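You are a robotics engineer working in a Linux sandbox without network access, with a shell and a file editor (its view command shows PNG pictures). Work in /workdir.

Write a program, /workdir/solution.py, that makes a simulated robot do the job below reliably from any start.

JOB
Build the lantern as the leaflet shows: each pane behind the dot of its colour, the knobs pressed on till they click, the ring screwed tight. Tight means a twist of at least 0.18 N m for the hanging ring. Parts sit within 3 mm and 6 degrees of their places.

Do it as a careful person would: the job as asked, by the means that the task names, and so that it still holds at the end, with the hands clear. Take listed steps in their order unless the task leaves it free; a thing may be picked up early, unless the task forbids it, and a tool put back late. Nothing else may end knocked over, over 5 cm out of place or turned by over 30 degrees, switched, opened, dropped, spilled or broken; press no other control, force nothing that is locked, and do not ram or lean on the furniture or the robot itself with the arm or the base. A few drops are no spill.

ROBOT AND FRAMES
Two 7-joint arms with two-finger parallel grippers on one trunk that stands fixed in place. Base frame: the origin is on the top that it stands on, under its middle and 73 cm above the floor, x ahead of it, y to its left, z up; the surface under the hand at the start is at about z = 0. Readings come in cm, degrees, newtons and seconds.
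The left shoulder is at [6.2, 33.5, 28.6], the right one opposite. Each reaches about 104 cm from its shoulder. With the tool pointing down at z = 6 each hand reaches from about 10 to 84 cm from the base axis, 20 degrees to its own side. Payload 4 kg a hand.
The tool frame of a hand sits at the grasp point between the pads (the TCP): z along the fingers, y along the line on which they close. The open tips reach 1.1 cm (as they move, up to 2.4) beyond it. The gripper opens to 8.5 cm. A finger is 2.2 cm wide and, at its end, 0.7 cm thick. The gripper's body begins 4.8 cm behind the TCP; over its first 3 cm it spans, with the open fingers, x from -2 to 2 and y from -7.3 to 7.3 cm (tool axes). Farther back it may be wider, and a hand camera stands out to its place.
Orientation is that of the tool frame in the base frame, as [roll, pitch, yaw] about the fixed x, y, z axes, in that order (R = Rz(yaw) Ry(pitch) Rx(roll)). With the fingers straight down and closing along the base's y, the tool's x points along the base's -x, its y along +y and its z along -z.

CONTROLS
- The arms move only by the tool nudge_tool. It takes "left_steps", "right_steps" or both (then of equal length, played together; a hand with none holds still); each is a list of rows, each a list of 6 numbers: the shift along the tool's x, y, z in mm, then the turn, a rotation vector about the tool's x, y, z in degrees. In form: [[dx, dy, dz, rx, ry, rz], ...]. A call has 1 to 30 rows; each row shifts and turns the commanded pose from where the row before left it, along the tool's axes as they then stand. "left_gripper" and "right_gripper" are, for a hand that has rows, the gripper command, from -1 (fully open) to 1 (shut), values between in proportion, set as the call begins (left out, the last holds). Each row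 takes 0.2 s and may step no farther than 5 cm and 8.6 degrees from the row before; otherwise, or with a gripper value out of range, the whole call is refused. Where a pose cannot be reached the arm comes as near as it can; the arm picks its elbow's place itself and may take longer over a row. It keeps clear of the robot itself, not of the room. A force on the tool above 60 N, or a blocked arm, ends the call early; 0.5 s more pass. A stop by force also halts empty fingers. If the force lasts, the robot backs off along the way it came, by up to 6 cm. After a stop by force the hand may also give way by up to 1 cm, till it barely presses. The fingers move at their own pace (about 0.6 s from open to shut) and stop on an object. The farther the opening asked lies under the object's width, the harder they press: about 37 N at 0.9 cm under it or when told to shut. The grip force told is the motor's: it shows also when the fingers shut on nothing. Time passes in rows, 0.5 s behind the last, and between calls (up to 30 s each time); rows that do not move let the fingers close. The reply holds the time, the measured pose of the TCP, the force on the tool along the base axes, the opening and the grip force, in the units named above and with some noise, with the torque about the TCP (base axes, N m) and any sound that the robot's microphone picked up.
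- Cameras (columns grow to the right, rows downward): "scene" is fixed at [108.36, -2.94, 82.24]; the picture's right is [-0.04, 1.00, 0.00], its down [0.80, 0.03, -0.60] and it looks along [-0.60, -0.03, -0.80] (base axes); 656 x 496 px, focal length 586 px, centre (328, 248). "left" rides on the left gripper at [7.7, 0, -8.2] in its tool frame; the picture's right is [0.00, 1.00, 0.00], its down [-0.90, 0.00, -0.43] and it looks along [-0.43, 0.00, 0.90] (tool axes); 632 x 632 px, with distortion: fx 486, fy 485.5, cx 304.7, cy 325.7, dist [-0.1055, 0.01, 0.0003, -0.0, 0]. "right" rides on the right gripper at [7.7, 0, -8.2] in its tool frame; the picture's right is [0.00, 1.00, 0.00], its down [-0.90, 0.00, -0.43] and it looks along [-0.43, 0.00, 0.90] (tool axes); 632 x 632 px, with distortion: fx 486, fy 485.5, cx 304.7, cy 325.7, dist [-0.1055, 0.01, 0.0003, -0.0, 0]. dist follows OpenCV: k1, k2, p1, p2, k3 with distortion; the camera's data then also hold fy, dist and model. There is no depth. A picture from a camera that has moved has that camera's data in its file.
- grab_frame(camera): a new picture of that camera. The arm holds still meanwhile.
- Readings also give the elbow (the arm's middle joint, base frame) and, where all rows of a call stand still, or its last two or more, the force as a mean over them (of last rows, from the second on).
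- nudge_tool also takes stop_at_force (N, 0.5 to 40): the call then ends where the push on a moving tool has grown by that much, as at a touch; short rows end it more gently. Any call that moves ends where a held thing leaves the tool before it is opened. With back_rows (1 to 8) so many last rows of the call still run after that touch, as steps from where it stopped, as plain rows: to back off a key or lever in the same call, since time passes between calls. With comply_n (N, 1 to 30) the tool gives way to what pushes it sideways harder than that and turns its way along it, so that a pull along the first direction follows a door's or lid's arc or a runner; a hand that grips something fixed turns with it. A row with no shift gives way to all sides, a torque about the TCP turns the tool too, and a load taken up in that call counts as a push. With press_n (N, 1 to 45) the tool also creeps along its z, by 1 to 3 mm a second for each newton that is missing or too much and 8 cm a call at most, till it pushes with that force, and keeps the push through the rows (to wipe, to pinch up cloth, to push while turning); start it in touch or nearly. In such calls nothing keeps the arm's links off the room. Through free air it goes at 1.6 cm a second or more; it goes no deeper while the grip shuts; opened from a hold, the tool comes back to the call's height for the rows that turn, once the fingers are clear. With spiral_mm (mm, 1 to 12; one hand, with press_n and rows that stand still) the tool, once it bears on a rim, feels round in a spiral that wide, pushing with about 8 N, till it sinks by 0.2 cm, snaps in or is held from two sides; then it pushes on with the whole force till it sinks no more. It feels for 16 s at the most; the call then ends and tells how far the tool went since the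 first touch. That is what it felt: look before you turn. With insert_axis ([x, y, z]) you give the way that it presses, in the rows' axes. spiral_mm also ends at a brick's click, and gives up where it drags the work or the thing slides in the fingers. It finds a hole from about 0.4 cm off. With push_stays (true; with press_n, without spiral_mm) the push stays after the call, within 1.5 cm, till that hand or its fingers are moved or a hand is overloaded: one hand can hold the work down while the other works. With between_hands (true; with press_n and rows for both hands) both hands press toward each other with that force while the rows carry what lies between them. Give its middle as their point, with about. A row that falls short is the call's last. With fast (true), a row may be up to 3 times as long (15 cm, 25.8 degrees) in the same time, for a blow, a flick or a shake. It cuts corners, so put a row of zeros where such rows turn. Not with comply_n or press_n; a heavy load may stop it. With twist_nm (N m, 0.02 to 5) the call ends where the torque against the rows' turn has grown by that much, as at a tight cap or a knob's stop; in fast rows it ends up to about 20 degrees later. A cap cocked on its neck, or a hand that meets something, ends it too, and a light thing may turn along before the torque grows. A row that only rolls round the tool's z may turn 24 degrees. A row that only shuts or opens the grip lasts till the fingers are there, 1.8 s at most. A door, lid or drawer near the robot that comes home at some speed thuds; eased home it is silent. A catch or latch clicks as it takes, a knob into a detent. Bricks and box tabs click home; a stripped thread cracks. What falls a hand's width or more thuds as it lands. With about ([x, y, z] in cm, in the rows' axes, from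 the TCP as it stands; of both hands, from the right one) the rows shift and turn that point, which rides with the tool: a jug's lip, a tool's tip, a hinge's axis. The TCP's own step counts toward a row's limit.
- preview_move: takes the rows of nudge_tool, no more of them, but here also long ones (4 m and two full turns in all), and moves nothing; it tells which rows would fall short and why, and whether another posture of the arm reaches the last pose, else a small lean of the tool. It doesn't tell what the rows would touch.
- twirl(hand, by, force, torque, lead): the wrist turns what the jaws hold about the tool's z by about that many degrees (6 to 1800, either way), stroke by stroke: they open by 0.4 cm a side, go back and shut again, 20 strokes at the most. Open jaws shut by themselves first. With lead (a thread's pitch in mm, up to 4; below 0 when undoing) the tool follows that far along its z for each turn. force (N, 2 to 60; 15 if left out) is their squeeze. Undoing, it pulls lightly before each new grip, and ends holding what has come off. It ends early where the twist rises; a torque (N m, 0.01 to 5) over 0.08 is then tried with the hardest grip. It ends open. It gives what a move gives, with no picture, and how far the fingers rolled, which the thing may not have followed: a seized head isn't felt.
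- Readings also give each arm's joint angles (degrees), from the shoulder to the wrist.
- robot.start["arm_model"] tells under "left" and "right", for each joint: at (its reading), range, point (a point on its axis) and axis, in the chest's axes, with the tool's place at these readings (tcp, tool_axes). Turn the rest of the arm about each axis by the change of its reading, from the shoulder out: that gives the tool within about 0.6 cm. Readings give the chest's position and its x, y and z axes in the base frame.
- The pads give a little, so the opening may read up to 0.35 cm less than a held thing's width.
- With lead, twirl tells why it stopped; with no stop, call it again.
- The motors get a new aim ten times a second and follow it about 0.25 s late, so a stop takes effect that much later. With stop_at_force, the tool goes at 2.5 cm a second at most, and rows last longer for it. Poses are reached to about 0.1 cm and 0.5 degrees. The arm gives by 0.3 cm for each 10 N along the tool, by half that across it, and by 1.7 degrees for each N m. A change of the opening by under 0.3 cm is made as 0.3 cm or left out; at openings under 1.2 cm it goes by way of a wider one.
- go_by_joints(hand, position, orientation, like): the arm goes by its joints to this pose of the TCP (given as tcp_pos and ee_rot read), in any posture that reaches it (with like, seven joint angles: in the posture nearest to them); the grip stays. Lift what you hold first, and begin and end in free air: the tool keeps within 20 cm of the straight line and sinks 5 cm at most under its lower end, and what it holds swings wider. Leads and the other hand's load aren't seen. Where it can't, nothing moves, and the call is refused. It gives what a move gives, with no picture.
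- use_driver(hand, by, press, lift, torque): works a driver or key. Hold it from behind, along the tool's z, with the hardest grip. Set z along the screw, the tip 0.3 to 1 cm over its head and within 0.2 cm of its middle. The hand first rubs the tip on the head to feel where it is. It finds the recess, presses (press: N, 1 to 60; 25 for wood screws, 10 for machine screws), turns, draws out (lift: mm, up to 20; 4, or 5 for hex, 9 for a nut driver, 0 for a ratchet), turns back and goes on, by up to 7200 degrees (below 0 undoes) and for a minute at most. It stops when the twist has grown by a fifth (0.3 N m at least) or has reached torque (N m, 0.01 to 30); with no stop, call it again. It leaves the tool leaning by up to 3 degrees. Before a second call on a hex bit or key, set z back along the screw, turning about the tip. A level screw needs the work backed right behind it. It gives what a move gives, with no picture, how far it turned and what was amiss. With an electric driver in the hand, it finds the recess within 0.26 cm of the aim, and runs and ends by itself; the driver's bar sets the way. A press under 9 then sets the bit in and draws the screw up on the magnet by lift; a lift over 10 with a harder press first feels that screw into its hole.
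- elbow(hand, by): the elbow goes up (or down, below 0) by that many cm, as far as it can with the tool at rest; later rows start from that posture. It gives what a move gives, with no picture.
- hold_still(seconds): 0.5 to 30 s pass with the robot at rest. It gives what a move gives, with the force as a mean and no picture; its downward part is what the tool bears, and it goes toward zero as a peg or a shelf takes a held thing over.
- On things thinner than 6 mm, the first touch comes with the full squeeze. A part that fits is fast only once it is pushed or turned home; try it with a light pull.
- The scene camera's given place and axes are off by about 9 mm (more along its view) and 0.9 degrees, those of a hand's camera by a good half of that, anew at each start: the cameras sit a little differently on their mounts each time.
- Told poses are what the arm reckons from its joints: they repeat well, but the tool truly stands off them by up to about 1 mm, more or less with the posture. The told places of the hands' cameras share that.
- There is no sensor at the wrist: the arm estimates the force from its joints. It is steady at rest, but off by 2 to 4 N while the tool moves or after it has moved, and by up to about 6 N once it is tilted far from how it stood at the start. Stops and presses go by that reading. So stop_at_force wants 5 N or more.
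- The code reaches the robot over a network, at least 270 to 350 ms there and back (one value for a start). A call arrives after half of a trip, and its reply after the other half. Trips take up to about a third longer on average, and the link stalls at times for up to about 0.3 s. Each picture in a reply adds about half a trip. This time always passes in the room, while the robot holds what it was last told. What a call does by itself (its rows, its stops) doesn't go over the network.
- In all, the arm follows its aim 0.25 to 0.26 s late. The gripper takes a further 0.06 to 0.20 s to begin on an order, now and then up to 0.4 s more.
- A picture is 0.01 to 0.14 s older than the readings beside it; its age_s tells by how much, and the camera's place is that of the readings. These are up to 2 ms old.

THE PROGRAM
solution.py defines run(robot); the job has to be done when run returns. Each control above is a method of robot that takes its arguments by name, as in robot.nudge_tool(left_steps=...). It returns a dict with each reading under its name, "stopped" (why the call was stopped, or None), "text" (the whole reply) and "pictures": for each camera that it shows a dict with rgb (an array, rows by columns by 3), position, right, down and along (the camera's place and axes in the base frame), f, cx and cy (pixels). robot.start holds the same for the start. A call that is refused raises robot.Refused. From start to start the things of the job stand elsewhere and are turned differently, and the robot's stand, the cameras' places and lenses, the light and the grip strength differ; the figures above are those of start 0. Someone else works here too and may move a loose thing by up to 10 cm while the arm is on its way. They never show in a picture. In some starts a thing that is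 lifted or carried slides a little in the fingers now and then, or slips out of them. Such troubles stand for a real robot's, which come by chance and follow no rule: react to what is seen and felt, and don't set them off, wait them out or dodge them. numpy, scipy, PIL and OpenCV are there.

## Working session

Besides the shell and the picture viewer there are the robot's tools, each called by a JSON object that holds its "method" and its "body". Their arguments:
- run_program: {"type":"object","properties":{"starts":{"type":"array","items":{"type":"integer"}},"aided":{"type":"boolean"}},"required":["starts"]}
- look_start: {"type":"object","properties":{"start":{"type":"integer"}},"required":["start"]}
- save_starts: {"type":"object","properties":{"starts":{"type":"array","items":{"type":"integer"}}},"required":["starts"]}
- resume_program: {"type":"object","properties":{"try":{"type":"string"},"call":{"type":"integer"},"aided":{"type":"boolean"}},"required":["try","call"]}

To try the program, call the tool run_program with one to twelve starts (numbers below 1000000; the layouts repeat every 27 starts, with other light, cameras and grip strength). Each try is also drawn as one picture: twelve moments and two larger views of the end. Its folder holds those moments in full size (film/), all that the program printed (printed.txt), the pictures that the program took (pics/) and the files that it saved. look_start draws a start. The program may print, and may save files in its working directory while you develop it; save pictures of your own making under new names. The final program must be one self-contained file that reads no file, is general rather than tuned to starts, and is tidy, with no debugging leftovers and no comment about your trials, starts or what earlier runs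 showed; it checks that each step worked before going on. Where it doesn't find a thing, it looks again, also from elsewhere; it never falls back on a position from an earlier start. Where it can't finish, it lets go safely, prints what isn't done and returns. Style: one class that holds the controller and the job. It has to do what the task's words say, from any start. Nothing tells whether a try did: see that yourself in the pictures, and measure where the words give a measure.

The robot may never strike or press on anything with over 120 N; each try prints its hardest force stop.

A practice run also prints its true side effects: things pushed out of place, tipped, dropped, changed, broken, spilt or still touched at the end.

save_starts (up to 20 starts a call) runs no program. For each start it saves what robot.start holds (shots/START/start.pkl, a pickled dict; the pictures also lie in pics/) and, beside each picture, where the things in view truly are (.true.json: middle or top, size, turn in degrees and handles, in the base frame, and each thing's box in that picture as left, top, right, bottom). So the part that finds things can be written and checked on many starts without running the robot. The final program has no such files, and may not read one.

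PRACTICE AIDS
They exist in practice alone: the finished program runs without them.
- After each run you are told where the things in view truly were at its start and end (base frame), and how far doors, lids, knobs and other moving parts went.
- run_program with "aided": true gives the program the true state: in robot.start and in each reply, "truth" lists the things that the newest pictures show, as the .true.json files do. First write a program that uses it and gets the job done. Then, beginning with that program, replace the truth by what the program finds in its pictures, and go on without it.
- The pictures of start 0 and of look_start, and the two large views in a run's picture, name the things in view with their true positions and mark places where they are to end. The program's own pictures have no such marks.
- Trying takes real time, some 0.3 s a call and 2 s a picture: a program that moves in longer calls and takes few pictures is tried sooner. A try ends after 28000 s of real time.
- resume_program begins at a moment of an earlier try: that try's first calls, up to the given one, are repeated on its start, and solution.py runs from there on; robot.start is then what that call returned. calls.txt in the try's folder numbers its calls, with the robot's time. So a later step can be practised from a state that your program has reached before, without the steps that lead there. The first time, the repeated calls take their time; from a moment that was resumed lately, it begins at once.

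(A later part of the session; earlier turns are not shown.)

View /workdir/tmp/s.png

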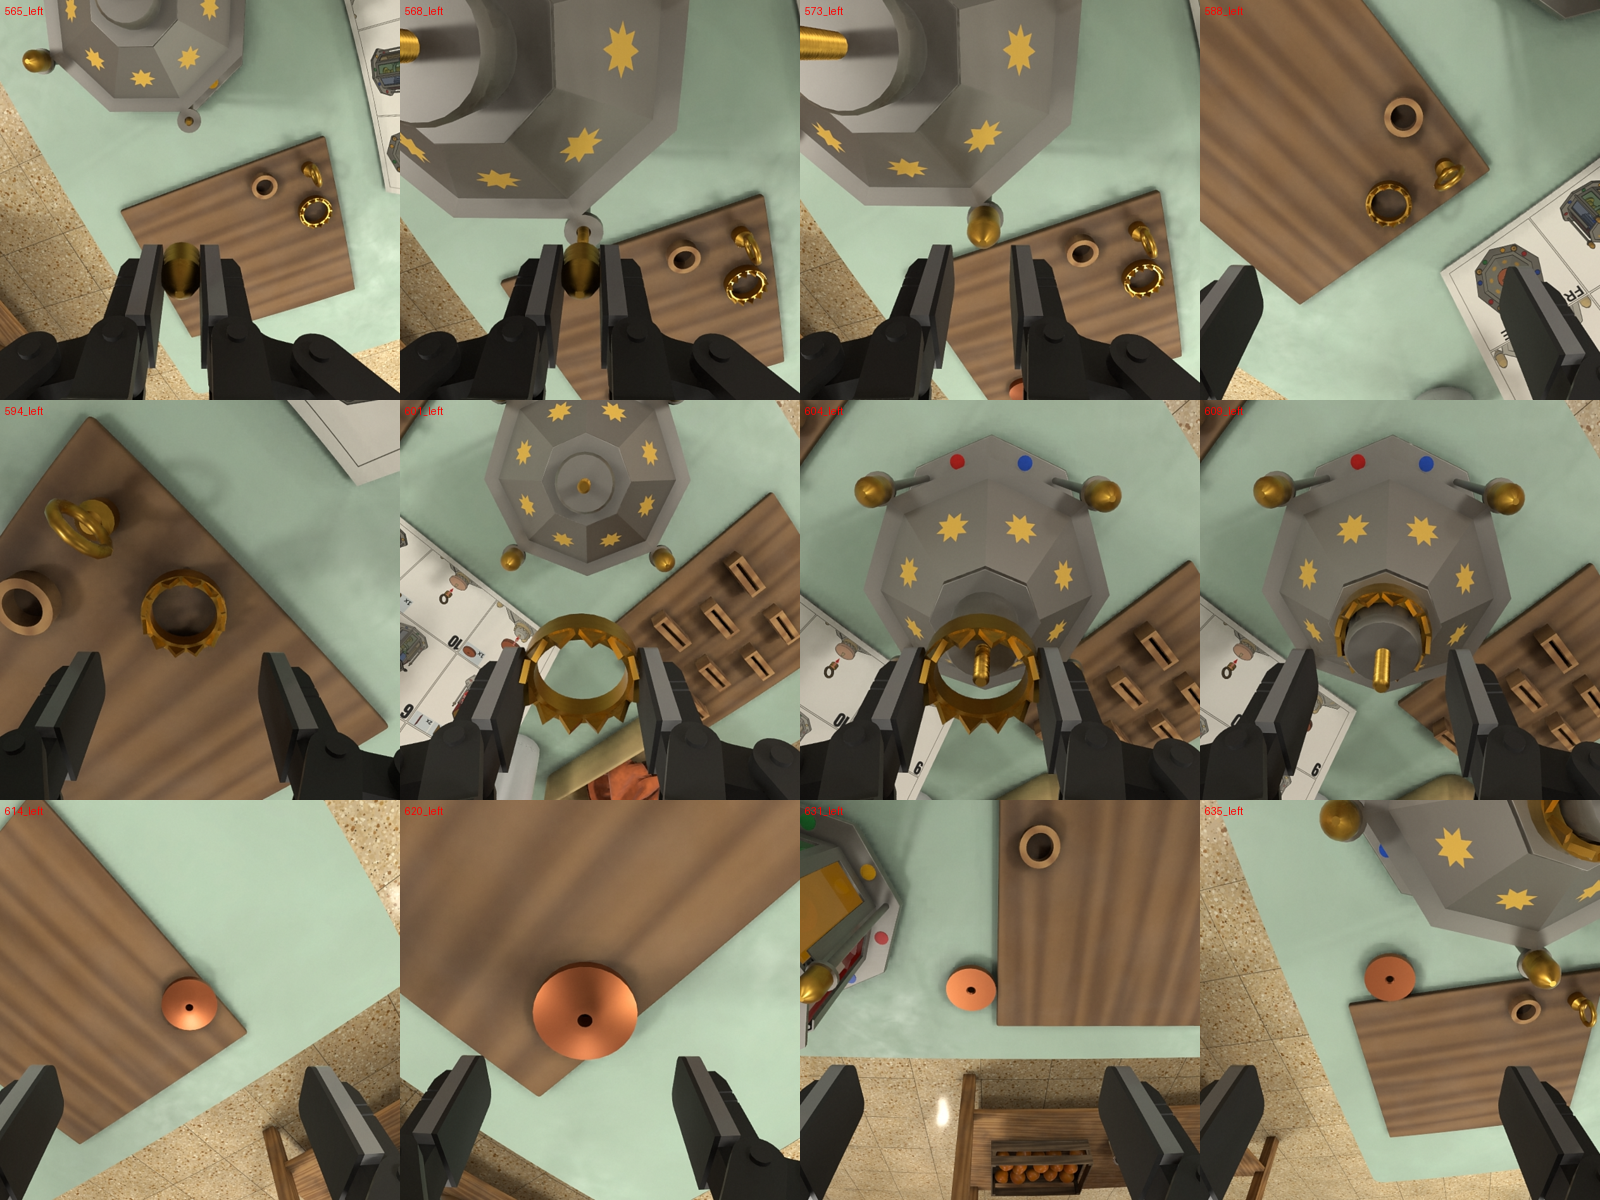

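```bash
cd /workdir; python3 - <<'E'
from PIL import Image, ImageDraw
R='runs/033_start50006/pics/'
names=['640_left','646_left','651_left','659_left','662_left','669_left','672_left','676_right','679_right','686_right','689_right','696_right']
W=Image.new('RGB',(4*400,3*400))
for i,n in enumerate(names):
    im=Image.open(R+n+'.png').convert('RGB').resize((400,400))
    ImageDraw.Draw(im).text((5,5),n,fill=(255,0,0))
    W.paste(im,(400*(i%4),400*(i//4)))
W.save('tmp/s.png')
E
cat src/c_arm.py; cat dev/x4.py; cat dev/x5.py; cat dev/mk.py; cat dev/debug.py
```

```text
# ---------------------------------------------------------------- the arm

WRIST, LINK_RADIUS = 31.0, 6.5
COLUMN = lathe(*[(7.5, height) for height in range(0, 60, 3)], sides=16)
STILL = [0.0] * 6
LOWEST_JOINTS = np.array([-165, -120, -170, 14, -170, 12, -165])
HIGHEST_JOINTS = np.array([165, 120, 170, 141, 170, 113, 165])


def read_arm(start, hand):
    """An arm's joint axes in the base frame, which way its last joint rolls the tool, and points on the
    columns that carry the arms."""
    told = start['arm_model'][hand]
    chest = pose_of(start['chest position'], *np.array(start['chest axes'], float)[1:])
    points = carry(chest, told['point'])
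    return SimpleNamespace(
        at=told['at'], points=points, axes=[unit(chest[:3, :3] @ axis) for axis in told['axis']],
        shoulder=np.array([*points[0, :2], points[1, 2]]), floor=np.zeros(GRID.shape[:2]),
        columns=np.vstack([COLUMN + points[0] * [1, side, 0] for side in (1, -1)]),
        spin=np.sign(np.dot(told['axis'][6], told['tool_axes'][2])),
        tool=chest @ pose_of(told['tcp'], *np.array(told['tool_axes'], float)[1:]))


def forward(arm, joints):
    """The tool's pose at these joint angles, with each joint's axis and a point on it."""
    pose, axes, points = np.eye(4), [], []
    for axis, point, at, joint in zip(arm.axes, arm.points, arm.at, joints):
        axes.append(pose[:3, :3] @ axis)
        points.append(carry(pose, point))
        step = turn(axis, joint - at)
        step[:3, 3] = point - step[:3, :3] @ point
        pose = pose @ step
    return pose @ arm.tool, np.array(axes), np.array(points)


def wrist_from_shoulder(arm, tool):
    return tool[:3, 3] - WRIST * tool[:3, 2] - arm.shoulder


def spare(joints):
    return np.minimum(joints - LOWEST_JOINTS, HIGHEST_JOINTS - joints)


def links_clear(arm, points):
    """Whether the upper arm and the forearm stay above the arm's floor, given the points of its joints."""
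    links = np.vstack([np.linspace(arm.shoulder, points[3], 8)[2:], np.linspace(points[3], points[5], 6)])
    return bool(np.all(links[:, 2] > arm.floor[cells(links)]))


def solve(arm, tool):
    """Joint angles with the elbow up that reach a tool pose, all but the last within limits and with the
    links clear of the room; or None."""
    wrist = wrist_from_shoulder(arm, tool)
    if not 22 < np.linalg.norm(wrist) < 72:
        return None
    joints = np.array([np.sign(arm.axes[0][2]) * bearing(wrist), 30, 0, 80, 0, 70, 0])
    pose, axes, _ = forward(arm, joints)
    joints[6] = bearing(tool[:3, 0] @ pose[:3, :3]) * np.sign(axes[6] @ pose[:3, 2])
    used = [0, 1, 3, 4, 5, 6]
    for _ in range(25):
        pose, axes, points = forward(arm, joints)
        offset, rotation = difference(pose, tool)
        error = np.concatenate([offset, 20 * np.radians(rotation)])
        if np.abs(error).max() < 0.05:
            joints = (joints + 180) % 360 - 180
            return joints if spare(joints)[:6].min() > 0 and links_clear(arm, points) else None
        slopes = np.hstack([np.cross(axes, pose[:3, 3] - points), 20 * axes])[used]
        step = np.degrees(np.linalg.solve(slopes @ slopes.T + np.eye(6), slopes @ error))
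        joints[used] += step * min(1, 30 / np.abs(step).max())
    return None


def strain(arm, tool):
    """How near to its limits the arm comes at a tool pose: 0 when at ease, infinite out of reach."""
    joints = solve(arm, tool) if gap(gripper(OPEN / 2), tool, arm.columns) > 2.5 else None
    if joints is None or spare(joints).min() < 0:
        return math.inf
    return float(np.sum(ramp(spare(joints), 25, 0) ** 2))


def rows_between(start, goal, pace, swing=6.0):
    """Rows for nudge_tool that lead straight from one tool pose to another and come to rest there."""
    offset, rotation = difference(start, goal)
    count = math.ceil(max(np.linalg.norm(offset) / pace, np.linalg.norm(rotation) / swing, 1))
    axes = [between(start, goal, i / count)[:3, :3] for i in range(count)]
    return [(np.concatenate([10 * offset @ a, rotation @ a]) / count).tolist() for a in axes] + [STILL]


def rolls(degrees, step):
    """Rows for nudge_tool that turn the tool about its own axis and come to rest."""
    count = math.ceil(abs(degrees) / step)
    return [[0.0] * 5 + [float(degrees / count)]] * count + [STILL] * 2


def gap(thing, pose, points):
    """The least distance, up to 3 cm, between a shape at a pose and some points."""
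    local = carry(inverse(pose), points)
    near = np.all((local > thing.corners.min(axis=0) - 3) & (local < thing.corners.max(axis=0) + 3), axis=1)
    return float(depth_outside(thing.body, local[near]).min(initial=3.0))


def headroom(thing, pose, heights):
    """How far a shape at a pose stays above a height map."""
    points = carry(pose, np.vstack([thing.skin, thing.corners]))
    return float(np.min(points[:, 2] - heights[cells(points)]))


def backed(tool, length):
    return tool @ shift(-length * Z)


def raised(pose, height):
    return moved(pose, height * Z)


def stands(pose):
    return tilt(pose) < 40
QUIET = True
_take = LanternBuilder.take
def take(self, part, plan):
    _take(self, part, plan)
    if any(part is p for p in DROPS):
        DROPS[:] = [p for p in DROPS if p is not part]
        goal = moved(self.aimed, [*RNG.uniform(-1.5, 1.5, 2), RNG.uniform(4, 10)])
        if strain(self.arm, goal) == math.inf: goal = raised(self.aimed, 4)
        self.move(between(self.aimed, goal, 0.5))
        self.play(rows_between(self.aimed, goal, 1.2), **{f'{self.hand}_gripper': float(1 - 2 * min(self.width + 0.7, 8.5) / OPEN)})
        self.aimed = self.tool
        self.jaws(0)
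        raise RuntimeError(f'TEST DROP from {desc(self.tool @ self.load.hold)}')
LanternBuilder.take = take
def build(self):
    global DROPS, RNG
    RNG = np.random.default_rng(int(abs(self.frame.pose[0, 3] * 1000)))
    DROPS = [p for p in self.parts if RNG.random() < {'pane': 0.3, 'knob': 0.2, 'candlestick': 0.8, 'pan': 0.8, 'candle': 0.8}.get(p.kind.name.split()[-1], 0.5)]
    for step in range(2, 11):
        while waiting := [part for part in self.parts if not part.seat and self.seats_for(part, step) and part.tries < 8]:
            part = min(waiting, key=self.turn_of)
            if not self.fitted(self.seats_for(part, step)[0].host): break
            part.tries += 1
            if not self.attempt(part.kind.name, self.install, part, step):
                self.attempt('letting go', self.let_go)
            if part.tries == 8 and not part.seat: print(f'FAILED {part.kind.name}')
LanternBuilder.build = build
QUIET = False
def ring_once(self, part):
    self.update_floor()
    if not part.sure: self.search(part)
    if stands(part.pose): return
    plan = next(p for h in self.nearest_hands(part.pose[:3, 3]) if (g := self.meetings(h, part)) and (p := self.plan(part, g, h)))
    self.take(part, plan); self.hand_over(plan.goals)
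    self.set_down(self.free_spots(self.hand, RING, part.pose, True))
    self.look()
    print('RING DONE', desc(part.pose))
def drop(self, part, rng):
    self.update_floor()
    self.take(part, self.choose(part, self.seats_for(part, 5)))
    spot = self.free_spots(self.hand, part.kind, turn(Z, rng.uniform(0, 360)) @ turn(X, 90), False)[0]
    middle = carry(spot.pose, 6 * Z)
    goal = shift(middle + 17 * Z) @ turn(Z, bearing(middle - self.arm.shoulder)) @ turn(Y, 180)
    goal = min((goal @ turn(Z, r) @ turn(X, 12) for r in rng.uniform(0, 360, 4)), key=lambda g: strain(self.arm, g))
    self.travel(goal)
    self.jaws(3); self.jaws(0)
    raise RuntimeError(f'TEST DROP from {desc(self.tool @ self.load.hold)}')
def build(self):
    rng = np.random.default_rng(int(abs(self.frame.pose[0, 3] * 1000)))
    part = next(p for p in self.parts if p.kind is RING)
    for i in range(4):
        part.tries += 1
        if self.attempt('ring', ring_once, self, part): break
        self.attempt('letting go', self.let_go)
    panes = [p for p in self.parts if 'pane' in p.kind.name]
    for part in (panes[i] for i in rng.permutation(8)[:2]):
        self.attempt('drop', drop, self, part, rng); self.attempt('letting go', self.let_go)
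        while not part.seat and part.tries < 5:
            part.tries += 1
            if not self.attempt(part.kind.name, self.install, part, 5): self.attempt('letting go', self.let_go)
        print('PANE', part.kind.name, bool(part.seat), part.tries)
    self.parts = [p for p in self.parts if p.seat]
LanternBuilder.build = build
"""mk.py [final] [-v] [-s statefile] [-e experiment.py]"""
import sys,glob,base64
a=sys.argv[1:]
src=''.join(open(f).read() for f in sorted(glob.glob('/workdir/src/*.py')))
if 'final' not in a:
    src+=open('/workdir/dev/debug.py').read()
    src+=f"VERBOSE = {'-v' in a}\n"
    st=base64.b64encode(open(a[a.index('-s')+1],'rb').read()).decode() if '-s' in a else ''
    src+=f"STATE = {st!r}\n"
    if '-e' in a: src+=open(a[a.index('-e')+1]).read()
compile(src,'solution.py','exec')
open('/workdir/solution.py','w').write(src)


# ================================================================ DEV ONLY
import pickle, time, traceback, base64, zlib
KINDS = {k.name: k for k in [FRAME, ROOFED_FRAME, CANDLESTICK, PAN, CANDLE, ROOF, KNOB, CROWN, HOOD, RING, *PANES.values()]}
def desc(T): return 'None' if T is None else f"({T[0,3]:.2f} {T[1,3]:.2f} {T[2,3]:.2f} tilt {tilt(T):.1f} yaw {bearing(T[:3,0]):.1f} ax {bearing(T[:3,2]):.0f})"
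DBG = SimpleNamespace(n=0, depth=0, fits=[], views={}, b=None, t0=time.time(), quiet=0)
_print = print
LOGF = open('log.txt', 'w')
def say(*a): _print(f'[{DBG.n}]' + ' ' * DBG.depth, *a, flush=True, file=LOGF)
def print(*a):
    say('PRINT', *a)
    if 'Trace' in str(a[0]): _print(f'[{DBG.n}]', a[0][-600:])
    elif not QUIET or str(a[0]).startswith(('Not', 'All', 'FAILED')): _print(f'[{DBG.n}]', str(a[0])[:80])
QUIET = False
def pack_screens(ss): return [(s.name if hasattr(s, 'name') else 'holder' if s is HOLDER else None, p) for s, p in ss]
_fit = fit
def fit(views, kind, pose, slack, screens, hinge=None, reach=0.7):
    r = _fit(views, kind, pose, slack, screens, hinge, reach); axes = np.eye(3) if hinge is None else hinge[:3, :3]
    DBG.fits.append(dict(n=DBG.n, views=[(v.n, v.camera) for v in views], kind=kind.name, pose=pose, slack=slack, screens=pack_screens(screens), hinge=hinge, reach=reach, out=r[0], q=r[1]))
    if not DBG.quiet:
        o, a = difference(pose, r[0])
        say(f'fit#{len(DBG.fits)-1} {kind.name} v{[v.n for v in views]} q {r[1]:.2f} d {(o @ axes).round(2)} {(a @ axes).round(1)} -> {desc(r[0])}')
    return r
class Spy:
    def __init__(s, robot): s.r = robot; s.start = robot.start; s.Refused = robot.Refused
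    def __getattr__(s, k):
        def f(**a):
            try: r = getattr(s.r, k)(**a)
            except s.Refused as e: say('REFUSED', k, str(e)[:150]); raise
            DBG.n += 1
            b = DBG.b
            if k != 'grab_frame' and b.hand and (r['stopped'] or DBG.verbose):
                h = b.hand
                say(k, {x: y for x, y in a.items() if not x.endswith('steps') and x not in ('like', 'position', 'orientation')}, 't', r['time_s'], r[h + '_tcp_pos'], r[h + '_ee_rot'], 'F', r[h + '_ft_force'], 'T', r[h + '_wrist_torque'], 'w', r[h + '_grip_width'], (r['stopped'] or '').replace('the force on the tool changed by as much as was asked', 'FORCE').split('; the commanded pose now lies')[0][:250])
            if k != 'grab_frame':
                extra = [l for l in r['text'].split('\n') if l and not l.startswith(('time_s', 'left_', 'right_', 'chest', 'stopped', 'truth', 'left joints', 'right joints', 'hardest press', 'stops so far'))]
                if extra: say('TEXT', ' | '.join(extra)[:400])
            return r
        return f
def _wrap(name, quiet=False):
    g = getattr(LanternBuilder, name)
    def f(self, *a, **k):
        tag = ' '.join(x.kind.name for x in a if hasattr(x, 'kind'))
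        if name == 'install': checkpoint(self, tag)
        n0 = len(DBG.fits); t = time.process_time(); DBG.depth += 1; DBG.quiet += quiet
        try: r = g(self, *a, **k)
        finally: DBG.depth -= 1; DBG.quiet -= quiet
        x = ''
        if name in ('spot', 'sits'): x = f'{r} {desc(a[0].pose)} q {max([f["q"] for f in DBG.fits[n0:] if f["kind"] == a[0].kind.name], default=0):.2f}'
        if name == 'sits': x += f' views {len(a[1])} off {(a[0].pose - self.place_of(a[0].goal))[:3, 3].round(2)}'
        if name == 'twist_borne': x = f'{r:.2f}'
        if name == 'push_home': x = f'clicked {self.clicked}'
        if name == 'plan': x = r and f'cost {r.cost:.2f} {r.hand} h {r.way.height} hold {r.hold[:3, 3].round(2)} axis {r.hold[:3, 2].round(2)}'
        if name == 'calibrate': x = f'{self.hand} {np.round(np.concatenate(difference(np.eye(4), self.mounts[self.hand])), 2)} {desc(self.frame.pose)}'
        if name == 'sight_frame': x = f'{desc(r[0])} {r[1]:.2f}'
        if name == 'slide_on': x = f'short {(self.tool[:3, 3] - a[1][:3, 3]).round(2)}'
        if name == 'set_down': x = ''
        if name in ('take', 'clasp', 'hand_over'): x = f'width {self.width} hold {self.load.hold[:3, 3].round(2)}'
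        if name in ('track', 'check_hold'): x = r
        say(f'= {name} {tag} {x} [{time.process_time() - t:.1f}s cpu, sim {self.reading["time_s"]}, real {time.time() - DBG.t0:.0f}]')
        return r
    setattr(LanternBuilder, name, f)
for _n in ('spot', 'calibrate', 'find_frame'): _wrap(_n, True)
for _n in ('plan', 'take', 'slide_on', 'sits', 'install', 'set_down', 'search', 'let_go', 'find_lantern', 'survey', 'aim', 'twist_borne', 'push_home', 'screw_tight', 'shove', 'hand_over', 'clasp'): _wrap(_n)
_attempt = LanternBuilder.attempt
def attempt(self, subject, action, *a):
    def g(*a):
        try: action(*a)
        except RuntimeError: raise
        except Exception: print(traceback.format_exc()); raise
    return _attempt(self, subject, g, *a)
LanternBuilder.attempt = attempt
_look = LanternBuilder.look
def look(self, camera=None):
    v = _look(self, camera); v.n = DBG.n
    DBG.views[v.n] = {**{k: x for k, x in vars(v).items() if k not in ('rgb', 'maps', 'screens')}, 'tool': self.tool, 'width': self.width}
    return v
LanternBuilder.look = look
def state_of(b):
    def thing(p): return {**vars(p), 'tried': [([id(g) for g in p.kind.grips].index(id(w)), t) for w, t in getattr(p, 'tried', [])], 'kind': p.kind.name, **{k: next((i for i, s in enumerate(SEATS) if s is getattr(p, k, None)), None) for k in ('seat', 'goal')}}
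    d = {k: v for k, v in vars(b).items() if k not in ('robot', 'reading', 'frame', 'parts', 'load', 'loads', 'survey')}
    return dict(d=d, frame=thing(b.frame), parts=[thing(p) for p in b.parts], n=DBG.n)
def restore(b, st):
    def thing(d): return SimpleNamespace(**{'origin': None, 'sure': True, 'misses': 0, **d, 'tried': [(KINDS[d['kind']].grips[t[0]], t[1]) for t in d.get('tried', []) if isinstance(t, tuple)], 'kind': KINDS[d['kind']], **{k: None if d[k] is None else SEATS[d[k]] for k in ('seat', 'goal')}})
    vars(b).update(st['d']); b.frame = thing(st['frame']); b.parts = [thing(p) for p in st['parts']]; b.loads = {}
    if not hasattr(b, 'tints'): b.tints = {c: TABLE_TINT / g for c, g in b.gains.items()}
    for a in b.arms.values(): a.columns = np.vstack([COLUMN + a.points[0] * [1, side, 0] for side in (1, -1)])
def checkpoint(b, tag):
    say('CHECKPOINT', tag)
    open(f'state_{DBG.n}.z', 'wb').write(zlib.compress(pickle.dumps(state_of(b))))
def run(robot):
    DBG.verbose = VERBOSE
    if STATE:
        st = pickle.loads(zlib.decompress(base64.b64decode(STATE)))
        b = LanternBuilder.__new__(LanternBuilder); b.robot, b.reading = Spy(robot), robot.start; restore(b, st); DBG.n = st['n']
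        b.survey = lambda: None
    else:
        b = LanternBuilder(Spy(robot))
    DBG.b = b
    try:
        EXPERIMENT(b) if EXPERIMENT else b.run()
    except Exception:
        print(traceback.format_exc())
    finally:
        pickle.dump(dict(fits=DBG.fits, views=DBG.views, table=b.table), open('log.pkl', 'wb'))
EXPERIMENT = None
np.set_printoptions(suppress=True)
```

View /workdir/tmp/s.png

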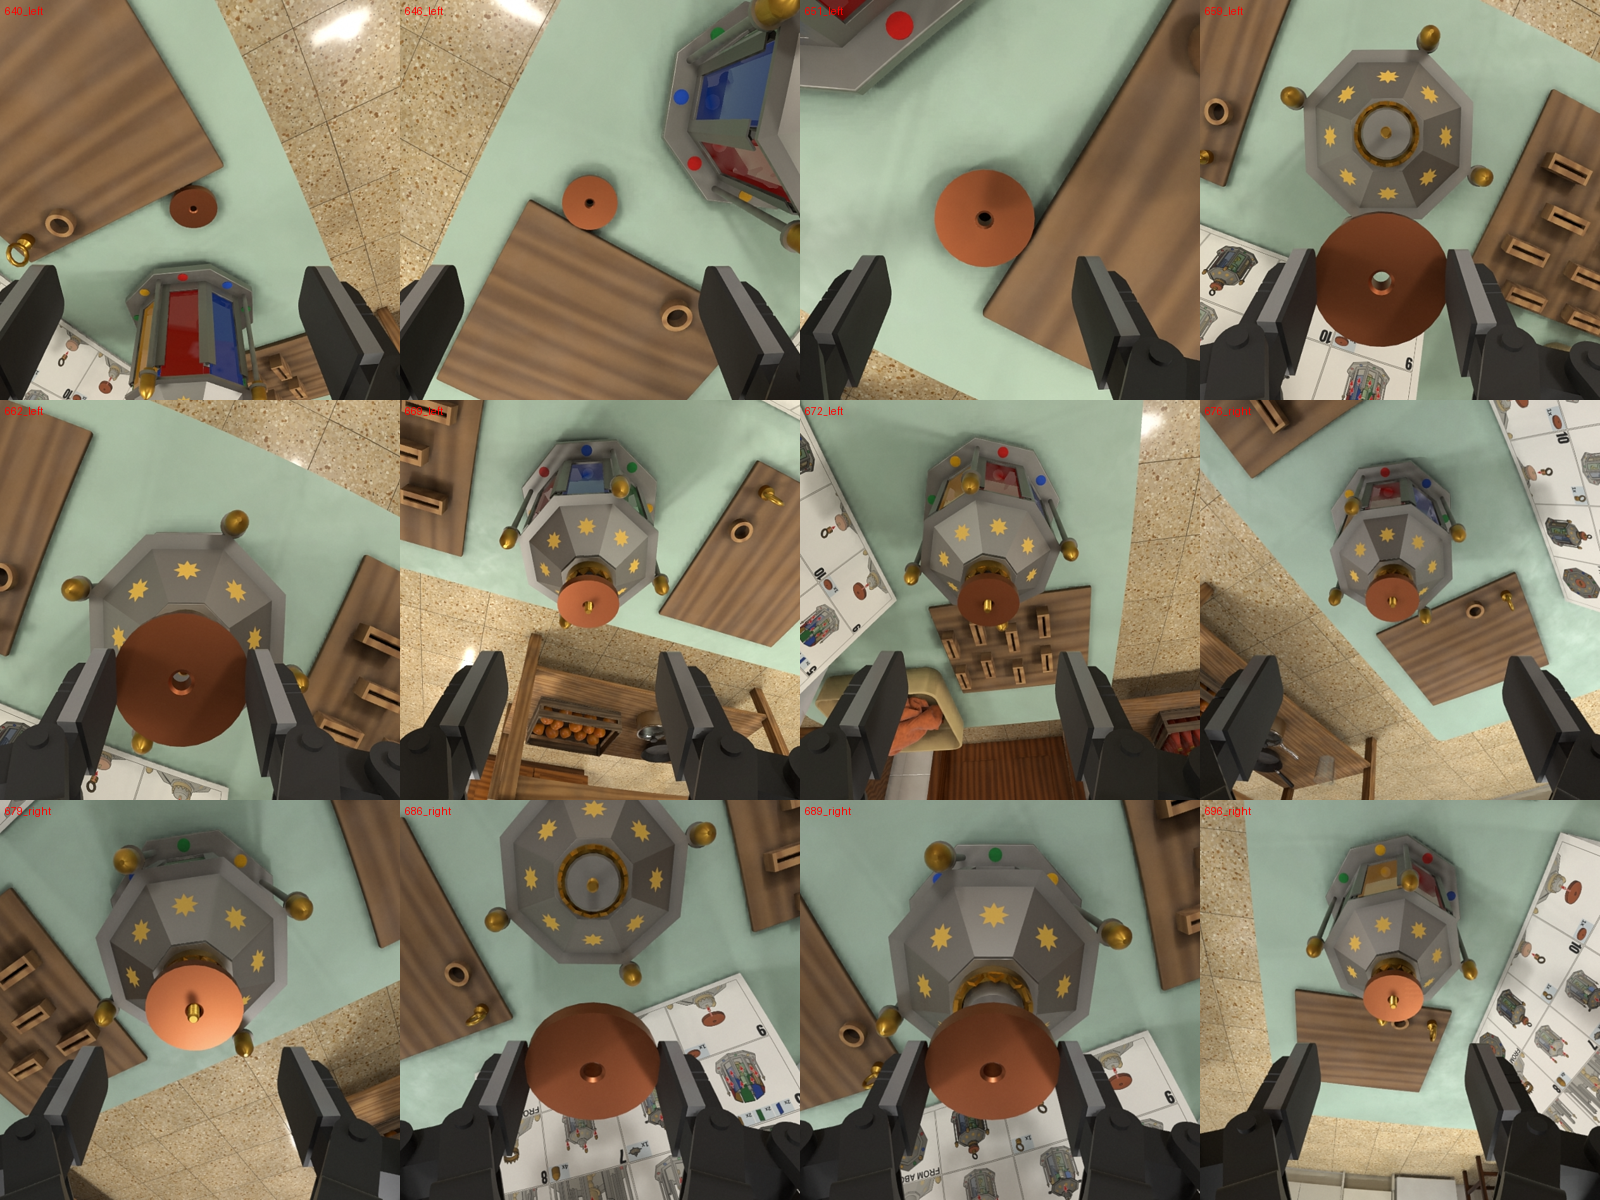

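```bash
cd /workdir; cp solution.py tmp/final_033.py; cp -r src tmp/src_bak_033; ls runs/033_start50006/pics | grep png | sed -n 24,44p | tr '\n' ' '; python3 - <<'E'
from PIL import Image, ImageDraw
import glob
fs=sorted(glob.glob('runs/033_start50006/pics/*.png'))[30:42]
W=Image.new('RGB',(4*400,3*400))
for i,n in enumerate(fs):
    im=Image.open(n).convert('RGB').crop((116,180,516,580))
    ImageDraw.Draw(im).text((5,5),n[-14:],fill=(255,0,0))
    W.paste(im,(400*(i%4),400*(i//4)))
W.save('tmp/s.png')
E
cat tmp/t6.py; cat tmp/ed.py; cat tmp/off.py; cat tmp/lg.sh; cat tmp/v2.py
```

```text
057_left.png 060_left.png 064_right.png 067_right.png 069_right.png 072_right.png 074_right.png 076_right.png 082_left.png 087_left.png 100_left.png 109_left.png 114_left.png 122_left.png 126_left.png 131_left.png 136_left.png 140_left.png 148_left.png 152_left.png 157_left.png exec(open('/workdir/tmp/off.py').read())
def builder(run,n=None):
    L=Log(run); n=n or min(int(f.split('_')[-1][:-2]) for f in glob.glob(L.dir+'/**/state_*',recursive=True)); st=L.state(n); b=LanternBuilder.__new__(LanternBuilder)
    def thing(d): return SimpleNamespace(**{'tries':0, 'misses':0, 'origin':None, **d, 'tried':[], 'kind': KINDS[d['kind']], **{k: None if d.get(k) is None else SEATS[d[k]] for k in ('seat','goal')}})
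    vars(b).update(st['d']); b.frame = thing(st['frame']); b.parts = [thing(p) for p in st['parts']]; b.loads = {}
    s=int(L.dir.split('start')[-1]); f=f'/workdir/shots/{s}/start.pkl'
    if not hasattr(b.arms['left'],'spin'):
        start=pickle.load(open(f,'rb')); b.arms={h:read_arm(start,h) for h in HANDS}
    for a in b.arms.values(): a.columns=np.vstack([COLUMN + a.points[0] * [1, side, 0] for side in (1, -1)])
    b.frame.sure=True
    if not hasattr(b.table,'boards'):
        b.table.boards=np.minimum(b.table.heights,BOARD)
        if L.pics:
            s0=L.state(min(int(f.split('_')[-1][:-2]) for f in glob.glob(L.dir+'/state_*.z'))); views=[L.view(m) for m in sorted(L.d['views'])[:len(b.lookouts)+1]]
            for v in views: v.camera=v.told@b.mounts[v.name]
            b.table=chart(views,[(KINDS[p['kind']],p['pose']) for p in s0['parts']+[s0['frame']] if p['pose'] is not None]+[(HOLDER,p) for p in s0['d']['holders']])
    b.update_floor(); b.log=L
    return b
def trial(b,part,goals):
    for i in range(4):
        t=time.time(); b.update_floor(); p0=part.pose
        r=b.choose(part,goals)
        if not r:
            for along in b.ways_out(part):
                if ps:=b.pushers(part,along): break
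            else: print('  '*i+part.kind.name,desc(part.pose),'FAIL','%.1fs'%(time.time()-t)); return goals[0]
            c,h,tool=min(ps,key=lambda p:p[0]); print('  '*i+part.kind.name,desc(part.pose),f'SHOVE {bearing(along):.0f} {h} cost {c:.2f}',desc(tool),'%.1fs'%(time.time()-t)); part.pose=moved(part.pose,SHOVE*along); continue
        c,g,pose=b.placing(b.arms[r.hand],part,r.hold,r.way,r.goals); tool=part.pose@inverse(r.hold); t2=pose@inverse(r.hold)
        print('  '*i+part.kind.name,desc(part.pose),f'cost {r.cost:.2f} (place {c:.2f}) {r.hand} h {r.way.height} w {r.way.width} aside {carry(r.hold,r.way.height*Z)[0]:.2f} lean {180-tilt(tool):.0f}->{180-tilt(t2):.0f} to {"seat" if g.host else "air %s"%pose[:3,3].round() if g.onward is not None else "stand" if stands(pose) else "lie"}','j7 %.0f'%solve(b.arms[r.hand],t2)[6] if part.kind is RING else '','%.1fs'%(time.time()-t),flush=True)
        if g.host: return g
        if g.onward is not None:
            o=OTHER[r.hand]; way=part.kind.grips[0]; t3=pose@inverse(g.onward); part.pose=pose
            gp=gap(gripper(way.width+1.6),t3,carry(t2,gripper(r.way.width).skin)); gq=gap(gripper(r.way.width+.7),t2,carry(t3,gripper(way.width).skin))
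            n=b.placing(b.arms[o],part,g.onward,way,goals)
            print('  '*i+'   onward',o,desc(t3),'strain %.2f gaps %.2f %.2f'%(strain(b.arms[o],t3),gp,gq),'seat cost',n and round(n[0],2),'giver',desc(t2))
            return n[1] if n else goals[0]
        part.pose=settled(part.kind,pose)
    return goals[0]
def dry(b,steps=range(2,11)):
    for step in range(2,11):
        while waiting := [part for part in b.parts if not part.seat and b.seats_for(part, step)]:
            part=min(waiting,key=b.turn_of); g=trial(b,part,b.seats_for(part,step)) if step in steps and part.pose is not None else b.seats_for(part,step)[0]
            part.seat=part.goal=g; part.pose=b.place_of(g)
if __name__=='__main__':
    for r in sys.argv[2:]: print('==',r); dry(builder(r),eval(sys.argv[1]))
def edit(path, *pairs):
    p='/workdir/'+path; s=open(p).read()
    for a,b in zip(pairs[::2],pairs[1::2]):
        assert s.count(a)==1, (s.count(a), a)
        s=s.replace(a,b)
    open(p,'w').write(s)
def method(name, new, path='src/d_job.py', indent='    '):
    "replace a def (method or function) by new text"
    import re
    p='/workdir/'+path; s=open(p).read()
    m=re.search(r'^'+indent+r'def '+name+r'\(.*?(?=^'+(indent+r'(?:def |@|# ---)|^\S' if indent else r'(?!\s|$)')+r'|\Z)', s, re.S|re.M)
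    assert m, name
    old=m.group(0); tail=old[len(old.rstrip('\n')):]
    s=s[:m.start()]+(new.strip('\n')+tail if new.strip() else '')+s[m.end():]
    open(p,'w').write(s)
import sys,time,json,glob,os,pickle
src=''.join(open(f).read() for f in sorted(glob.glob('/workdir/src/*.py')))
exec(compile(src,'core','exec'))
np.set_printoptions(suppress=True,linewidth=200)
KINDS = {k.name: k for k in [FRAME, ROOFED_FRAME, CANDLESTICK, PAN, CANDLE, ROOF, KNOB, CROWN, HOOD, RING, *PANES.values()]}
def mkview(path,cal=np.zeros(6),width=8.5):
    c=json.load(open(path.replace('.png','.json'))); rgb=cv2.imread(path)[:,:,::-1].copy()
    b=os.path.basename(path); hand='left' if 'left' in b else 'right' if 'right' in b else 'scene'
    told=pose_of(c['position'],np.array(c['down']),np.array(c['along']))
    tc=first_table_colour(rgb)
    if tc is None: tc=np.array([140,160,144],np.float32)
    return SimpleNamespace(name=hand,rgb=rgb,gain=TABLE_TINT/tc,told=told,camera=told@shift(cal[:3])@turn(cal[3:6]),focus=np.array([c['f'],c.get('fy',c['f'])]),centre=np.array([c['cx'],c['cy']]),distortion=c.get('dist',[0]*5),maps={},screens=[] if hand=='scene' else [(gripper(width).front,told@inverse(CAMERA_MOUNT))])
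class Log:
    def __init__(s,run):
        s.dir=glob.glob(f'/workdir/runs/{run}*')[0]; s.d=pickle.load(open(glob.glob(s.dir+'/**/log.pkl',recursive=True)[0],'rb')); s.fits=s.d['fits']; s.table=s.d['table']
        s.pics={int(os.path.basename(f).split('_')[0]):f for f in glob.glob(s.dir+'/pics/*.png') if not os.path.basename(f).startswith('000')}
        s.order=dict(zip(sorted(s.d['views']),sorted(s.pics)))
    def view(s,n,camera=None):
        d=dict(s.d['views'][n]); v=SimpleNamespace(**d,rgb=cv2.imread(s.pics[s.order[n]])[:,:,::-1].copy(),maps={})
        v.screens=[] if v.name=='scene' else [(gripper(v.width).front,v.tool)]
        if camera is not None: v.camera=camera
        return v
    def fit(s,i):
        f=SimpleNamespace(**s.fits[i]); f.views=[s.view(n,c) for n,c in f.views]; f.kind=KINDS[f.kind]; f.screens=[(KINDS.get(k,HOLDER),p) for k,p in f.screens if k]; return f
    def state(s,n):
        import zlib; return pickle.loads(zlib.decompress(open(glob.glob(s.dir+f'/**/state_{n}.z',recursive=True)[0],'rb').read()))
def draw(view,items,screens=[],sc=1,crop=None,mat=None,tag=None):
    im=view.rgb[:,:,::-1].copy() if mat is None else cv2.cvtColor(likeness(view,mat),cv2.COLOR_GRAY2BGR)
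    x0=y0=0
    if crop:
        c=to_pixels(view,project(view,carry(items[0][1],items[0][0].points)))
        if crop=='auto': crop=int(np.clip((c.max(0)-c.min(0)).max()*1.3+20,60,632)); sc=sc/crop
        c=(c.min(0)+c.max(0))/2
        x0,y0=np.clip(c-crop/2,0,632-crop).astype(int); im=im[y0:y0+crop,x0:x0+crop]
    im=cv2.resize(im,None,fx=sc,fy=sc,interpolation=cv2.INTER_CUBIC)
    for kind,pose in items:
        m=match_edges(view,kind,pose,.12,[x for x in screens if x[1] is not pose]); px=to_pixels(view,project(view,carry(pose,m.points)))
        for p,w in zip(px,m.borne):
            cv2.circle(im,tuple((((p-[x0,y0]+.5)*sc-.5)*8).astype(int)),8 if sc>1.2 else 4,(255,255,0) if w>.5 else (255,0,255),-1,cv2.LINE_AA,3)
    if tag: cv2.putText(im,str(tag),(3,14),0,.5,(0,0,255),1)
    return im
def grid(ims,cols,f='/workdir/tmp/s.png'):
    ims=list(ims); H=max(i.shape[0] for i in ims); W=max(i.shape[1] for i in ims)
    ims=[np.pad(i,((0,H-i.shape[0]+2),(0,W-i.shape[1]+2),(0,0))) for i in ims]
    while len(ims)%cols: ims.append(ims[0]*0)
    cv2.imwrite(f,np.vstack([np.hstack(ims[i:i+cols]) for i in range(0,len(ims),cols)]))
def desc(T): return 'None' if T is None else f"{T[:3,3].round(2)} tilt {tilt(T):.1f} yaw {bearing(T[:3,0]):.1f} ax {bearing(T[:3,2]):.0f}"
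def chart_im(t):
    im=np.zeros(GRID.shape[:2]+(3,),np.uint8); im[t.top]=(90,90,90); im[t.bare]=(120,200,120); im[t.heights>.5]=(40,80,140); im[t.heights>11]=(0,140,255); im[t.heights>20]=(255,255,255); return im
if os.path.exists('/workdir/tmp/s.png'): os.remove('/workdir/tmp/s.png')
#!/bin/bash
# lg.sh run from to [grep]
awk -F'[][]' -v a=$2 -v b=$3 '$2>=a && $2<=b' /workdir/runs/$1*/log.txt | grep -v "so far" | grep -E "${4:-.}" | sed -E "s/'insert_axis': \[[^]]*\]//; s/nudge_tool/n/; s/go_by_joints \{[^}]*\}/GO/; s/'stop_at_force'/sf/; s/(_gripper': -?[01]\.[0-9]{2})[0-9]*/\1/; s/\[[0-9.]+s cpu.*//; s/ +/ /g; s/, / /g" | cut -c1-${W:-170}
exec(open('/workdir/tmp/off.py').read())
L=Log(sys.argv[1]); ns=[n for n in sorted(L.d['views']) if int(sys.argv[2])<=n<=int(sys.argv[3])]; print(ns)
sz=int(sys.argv[4]) if len(sys.argv)>4 else 400
ims=[]
for n in ns[:12]:
    im=cv2.resize(L.view(n).rgb[:,:,::-1].copy(),(sz,sz),interpolation=cv2.INTER_AREA); cv2.putText(im,str(n),(3,14),0,.5,(0,0,255),1); ims.append(im)
grid(ims,min(len(ims),1300//sz))
```

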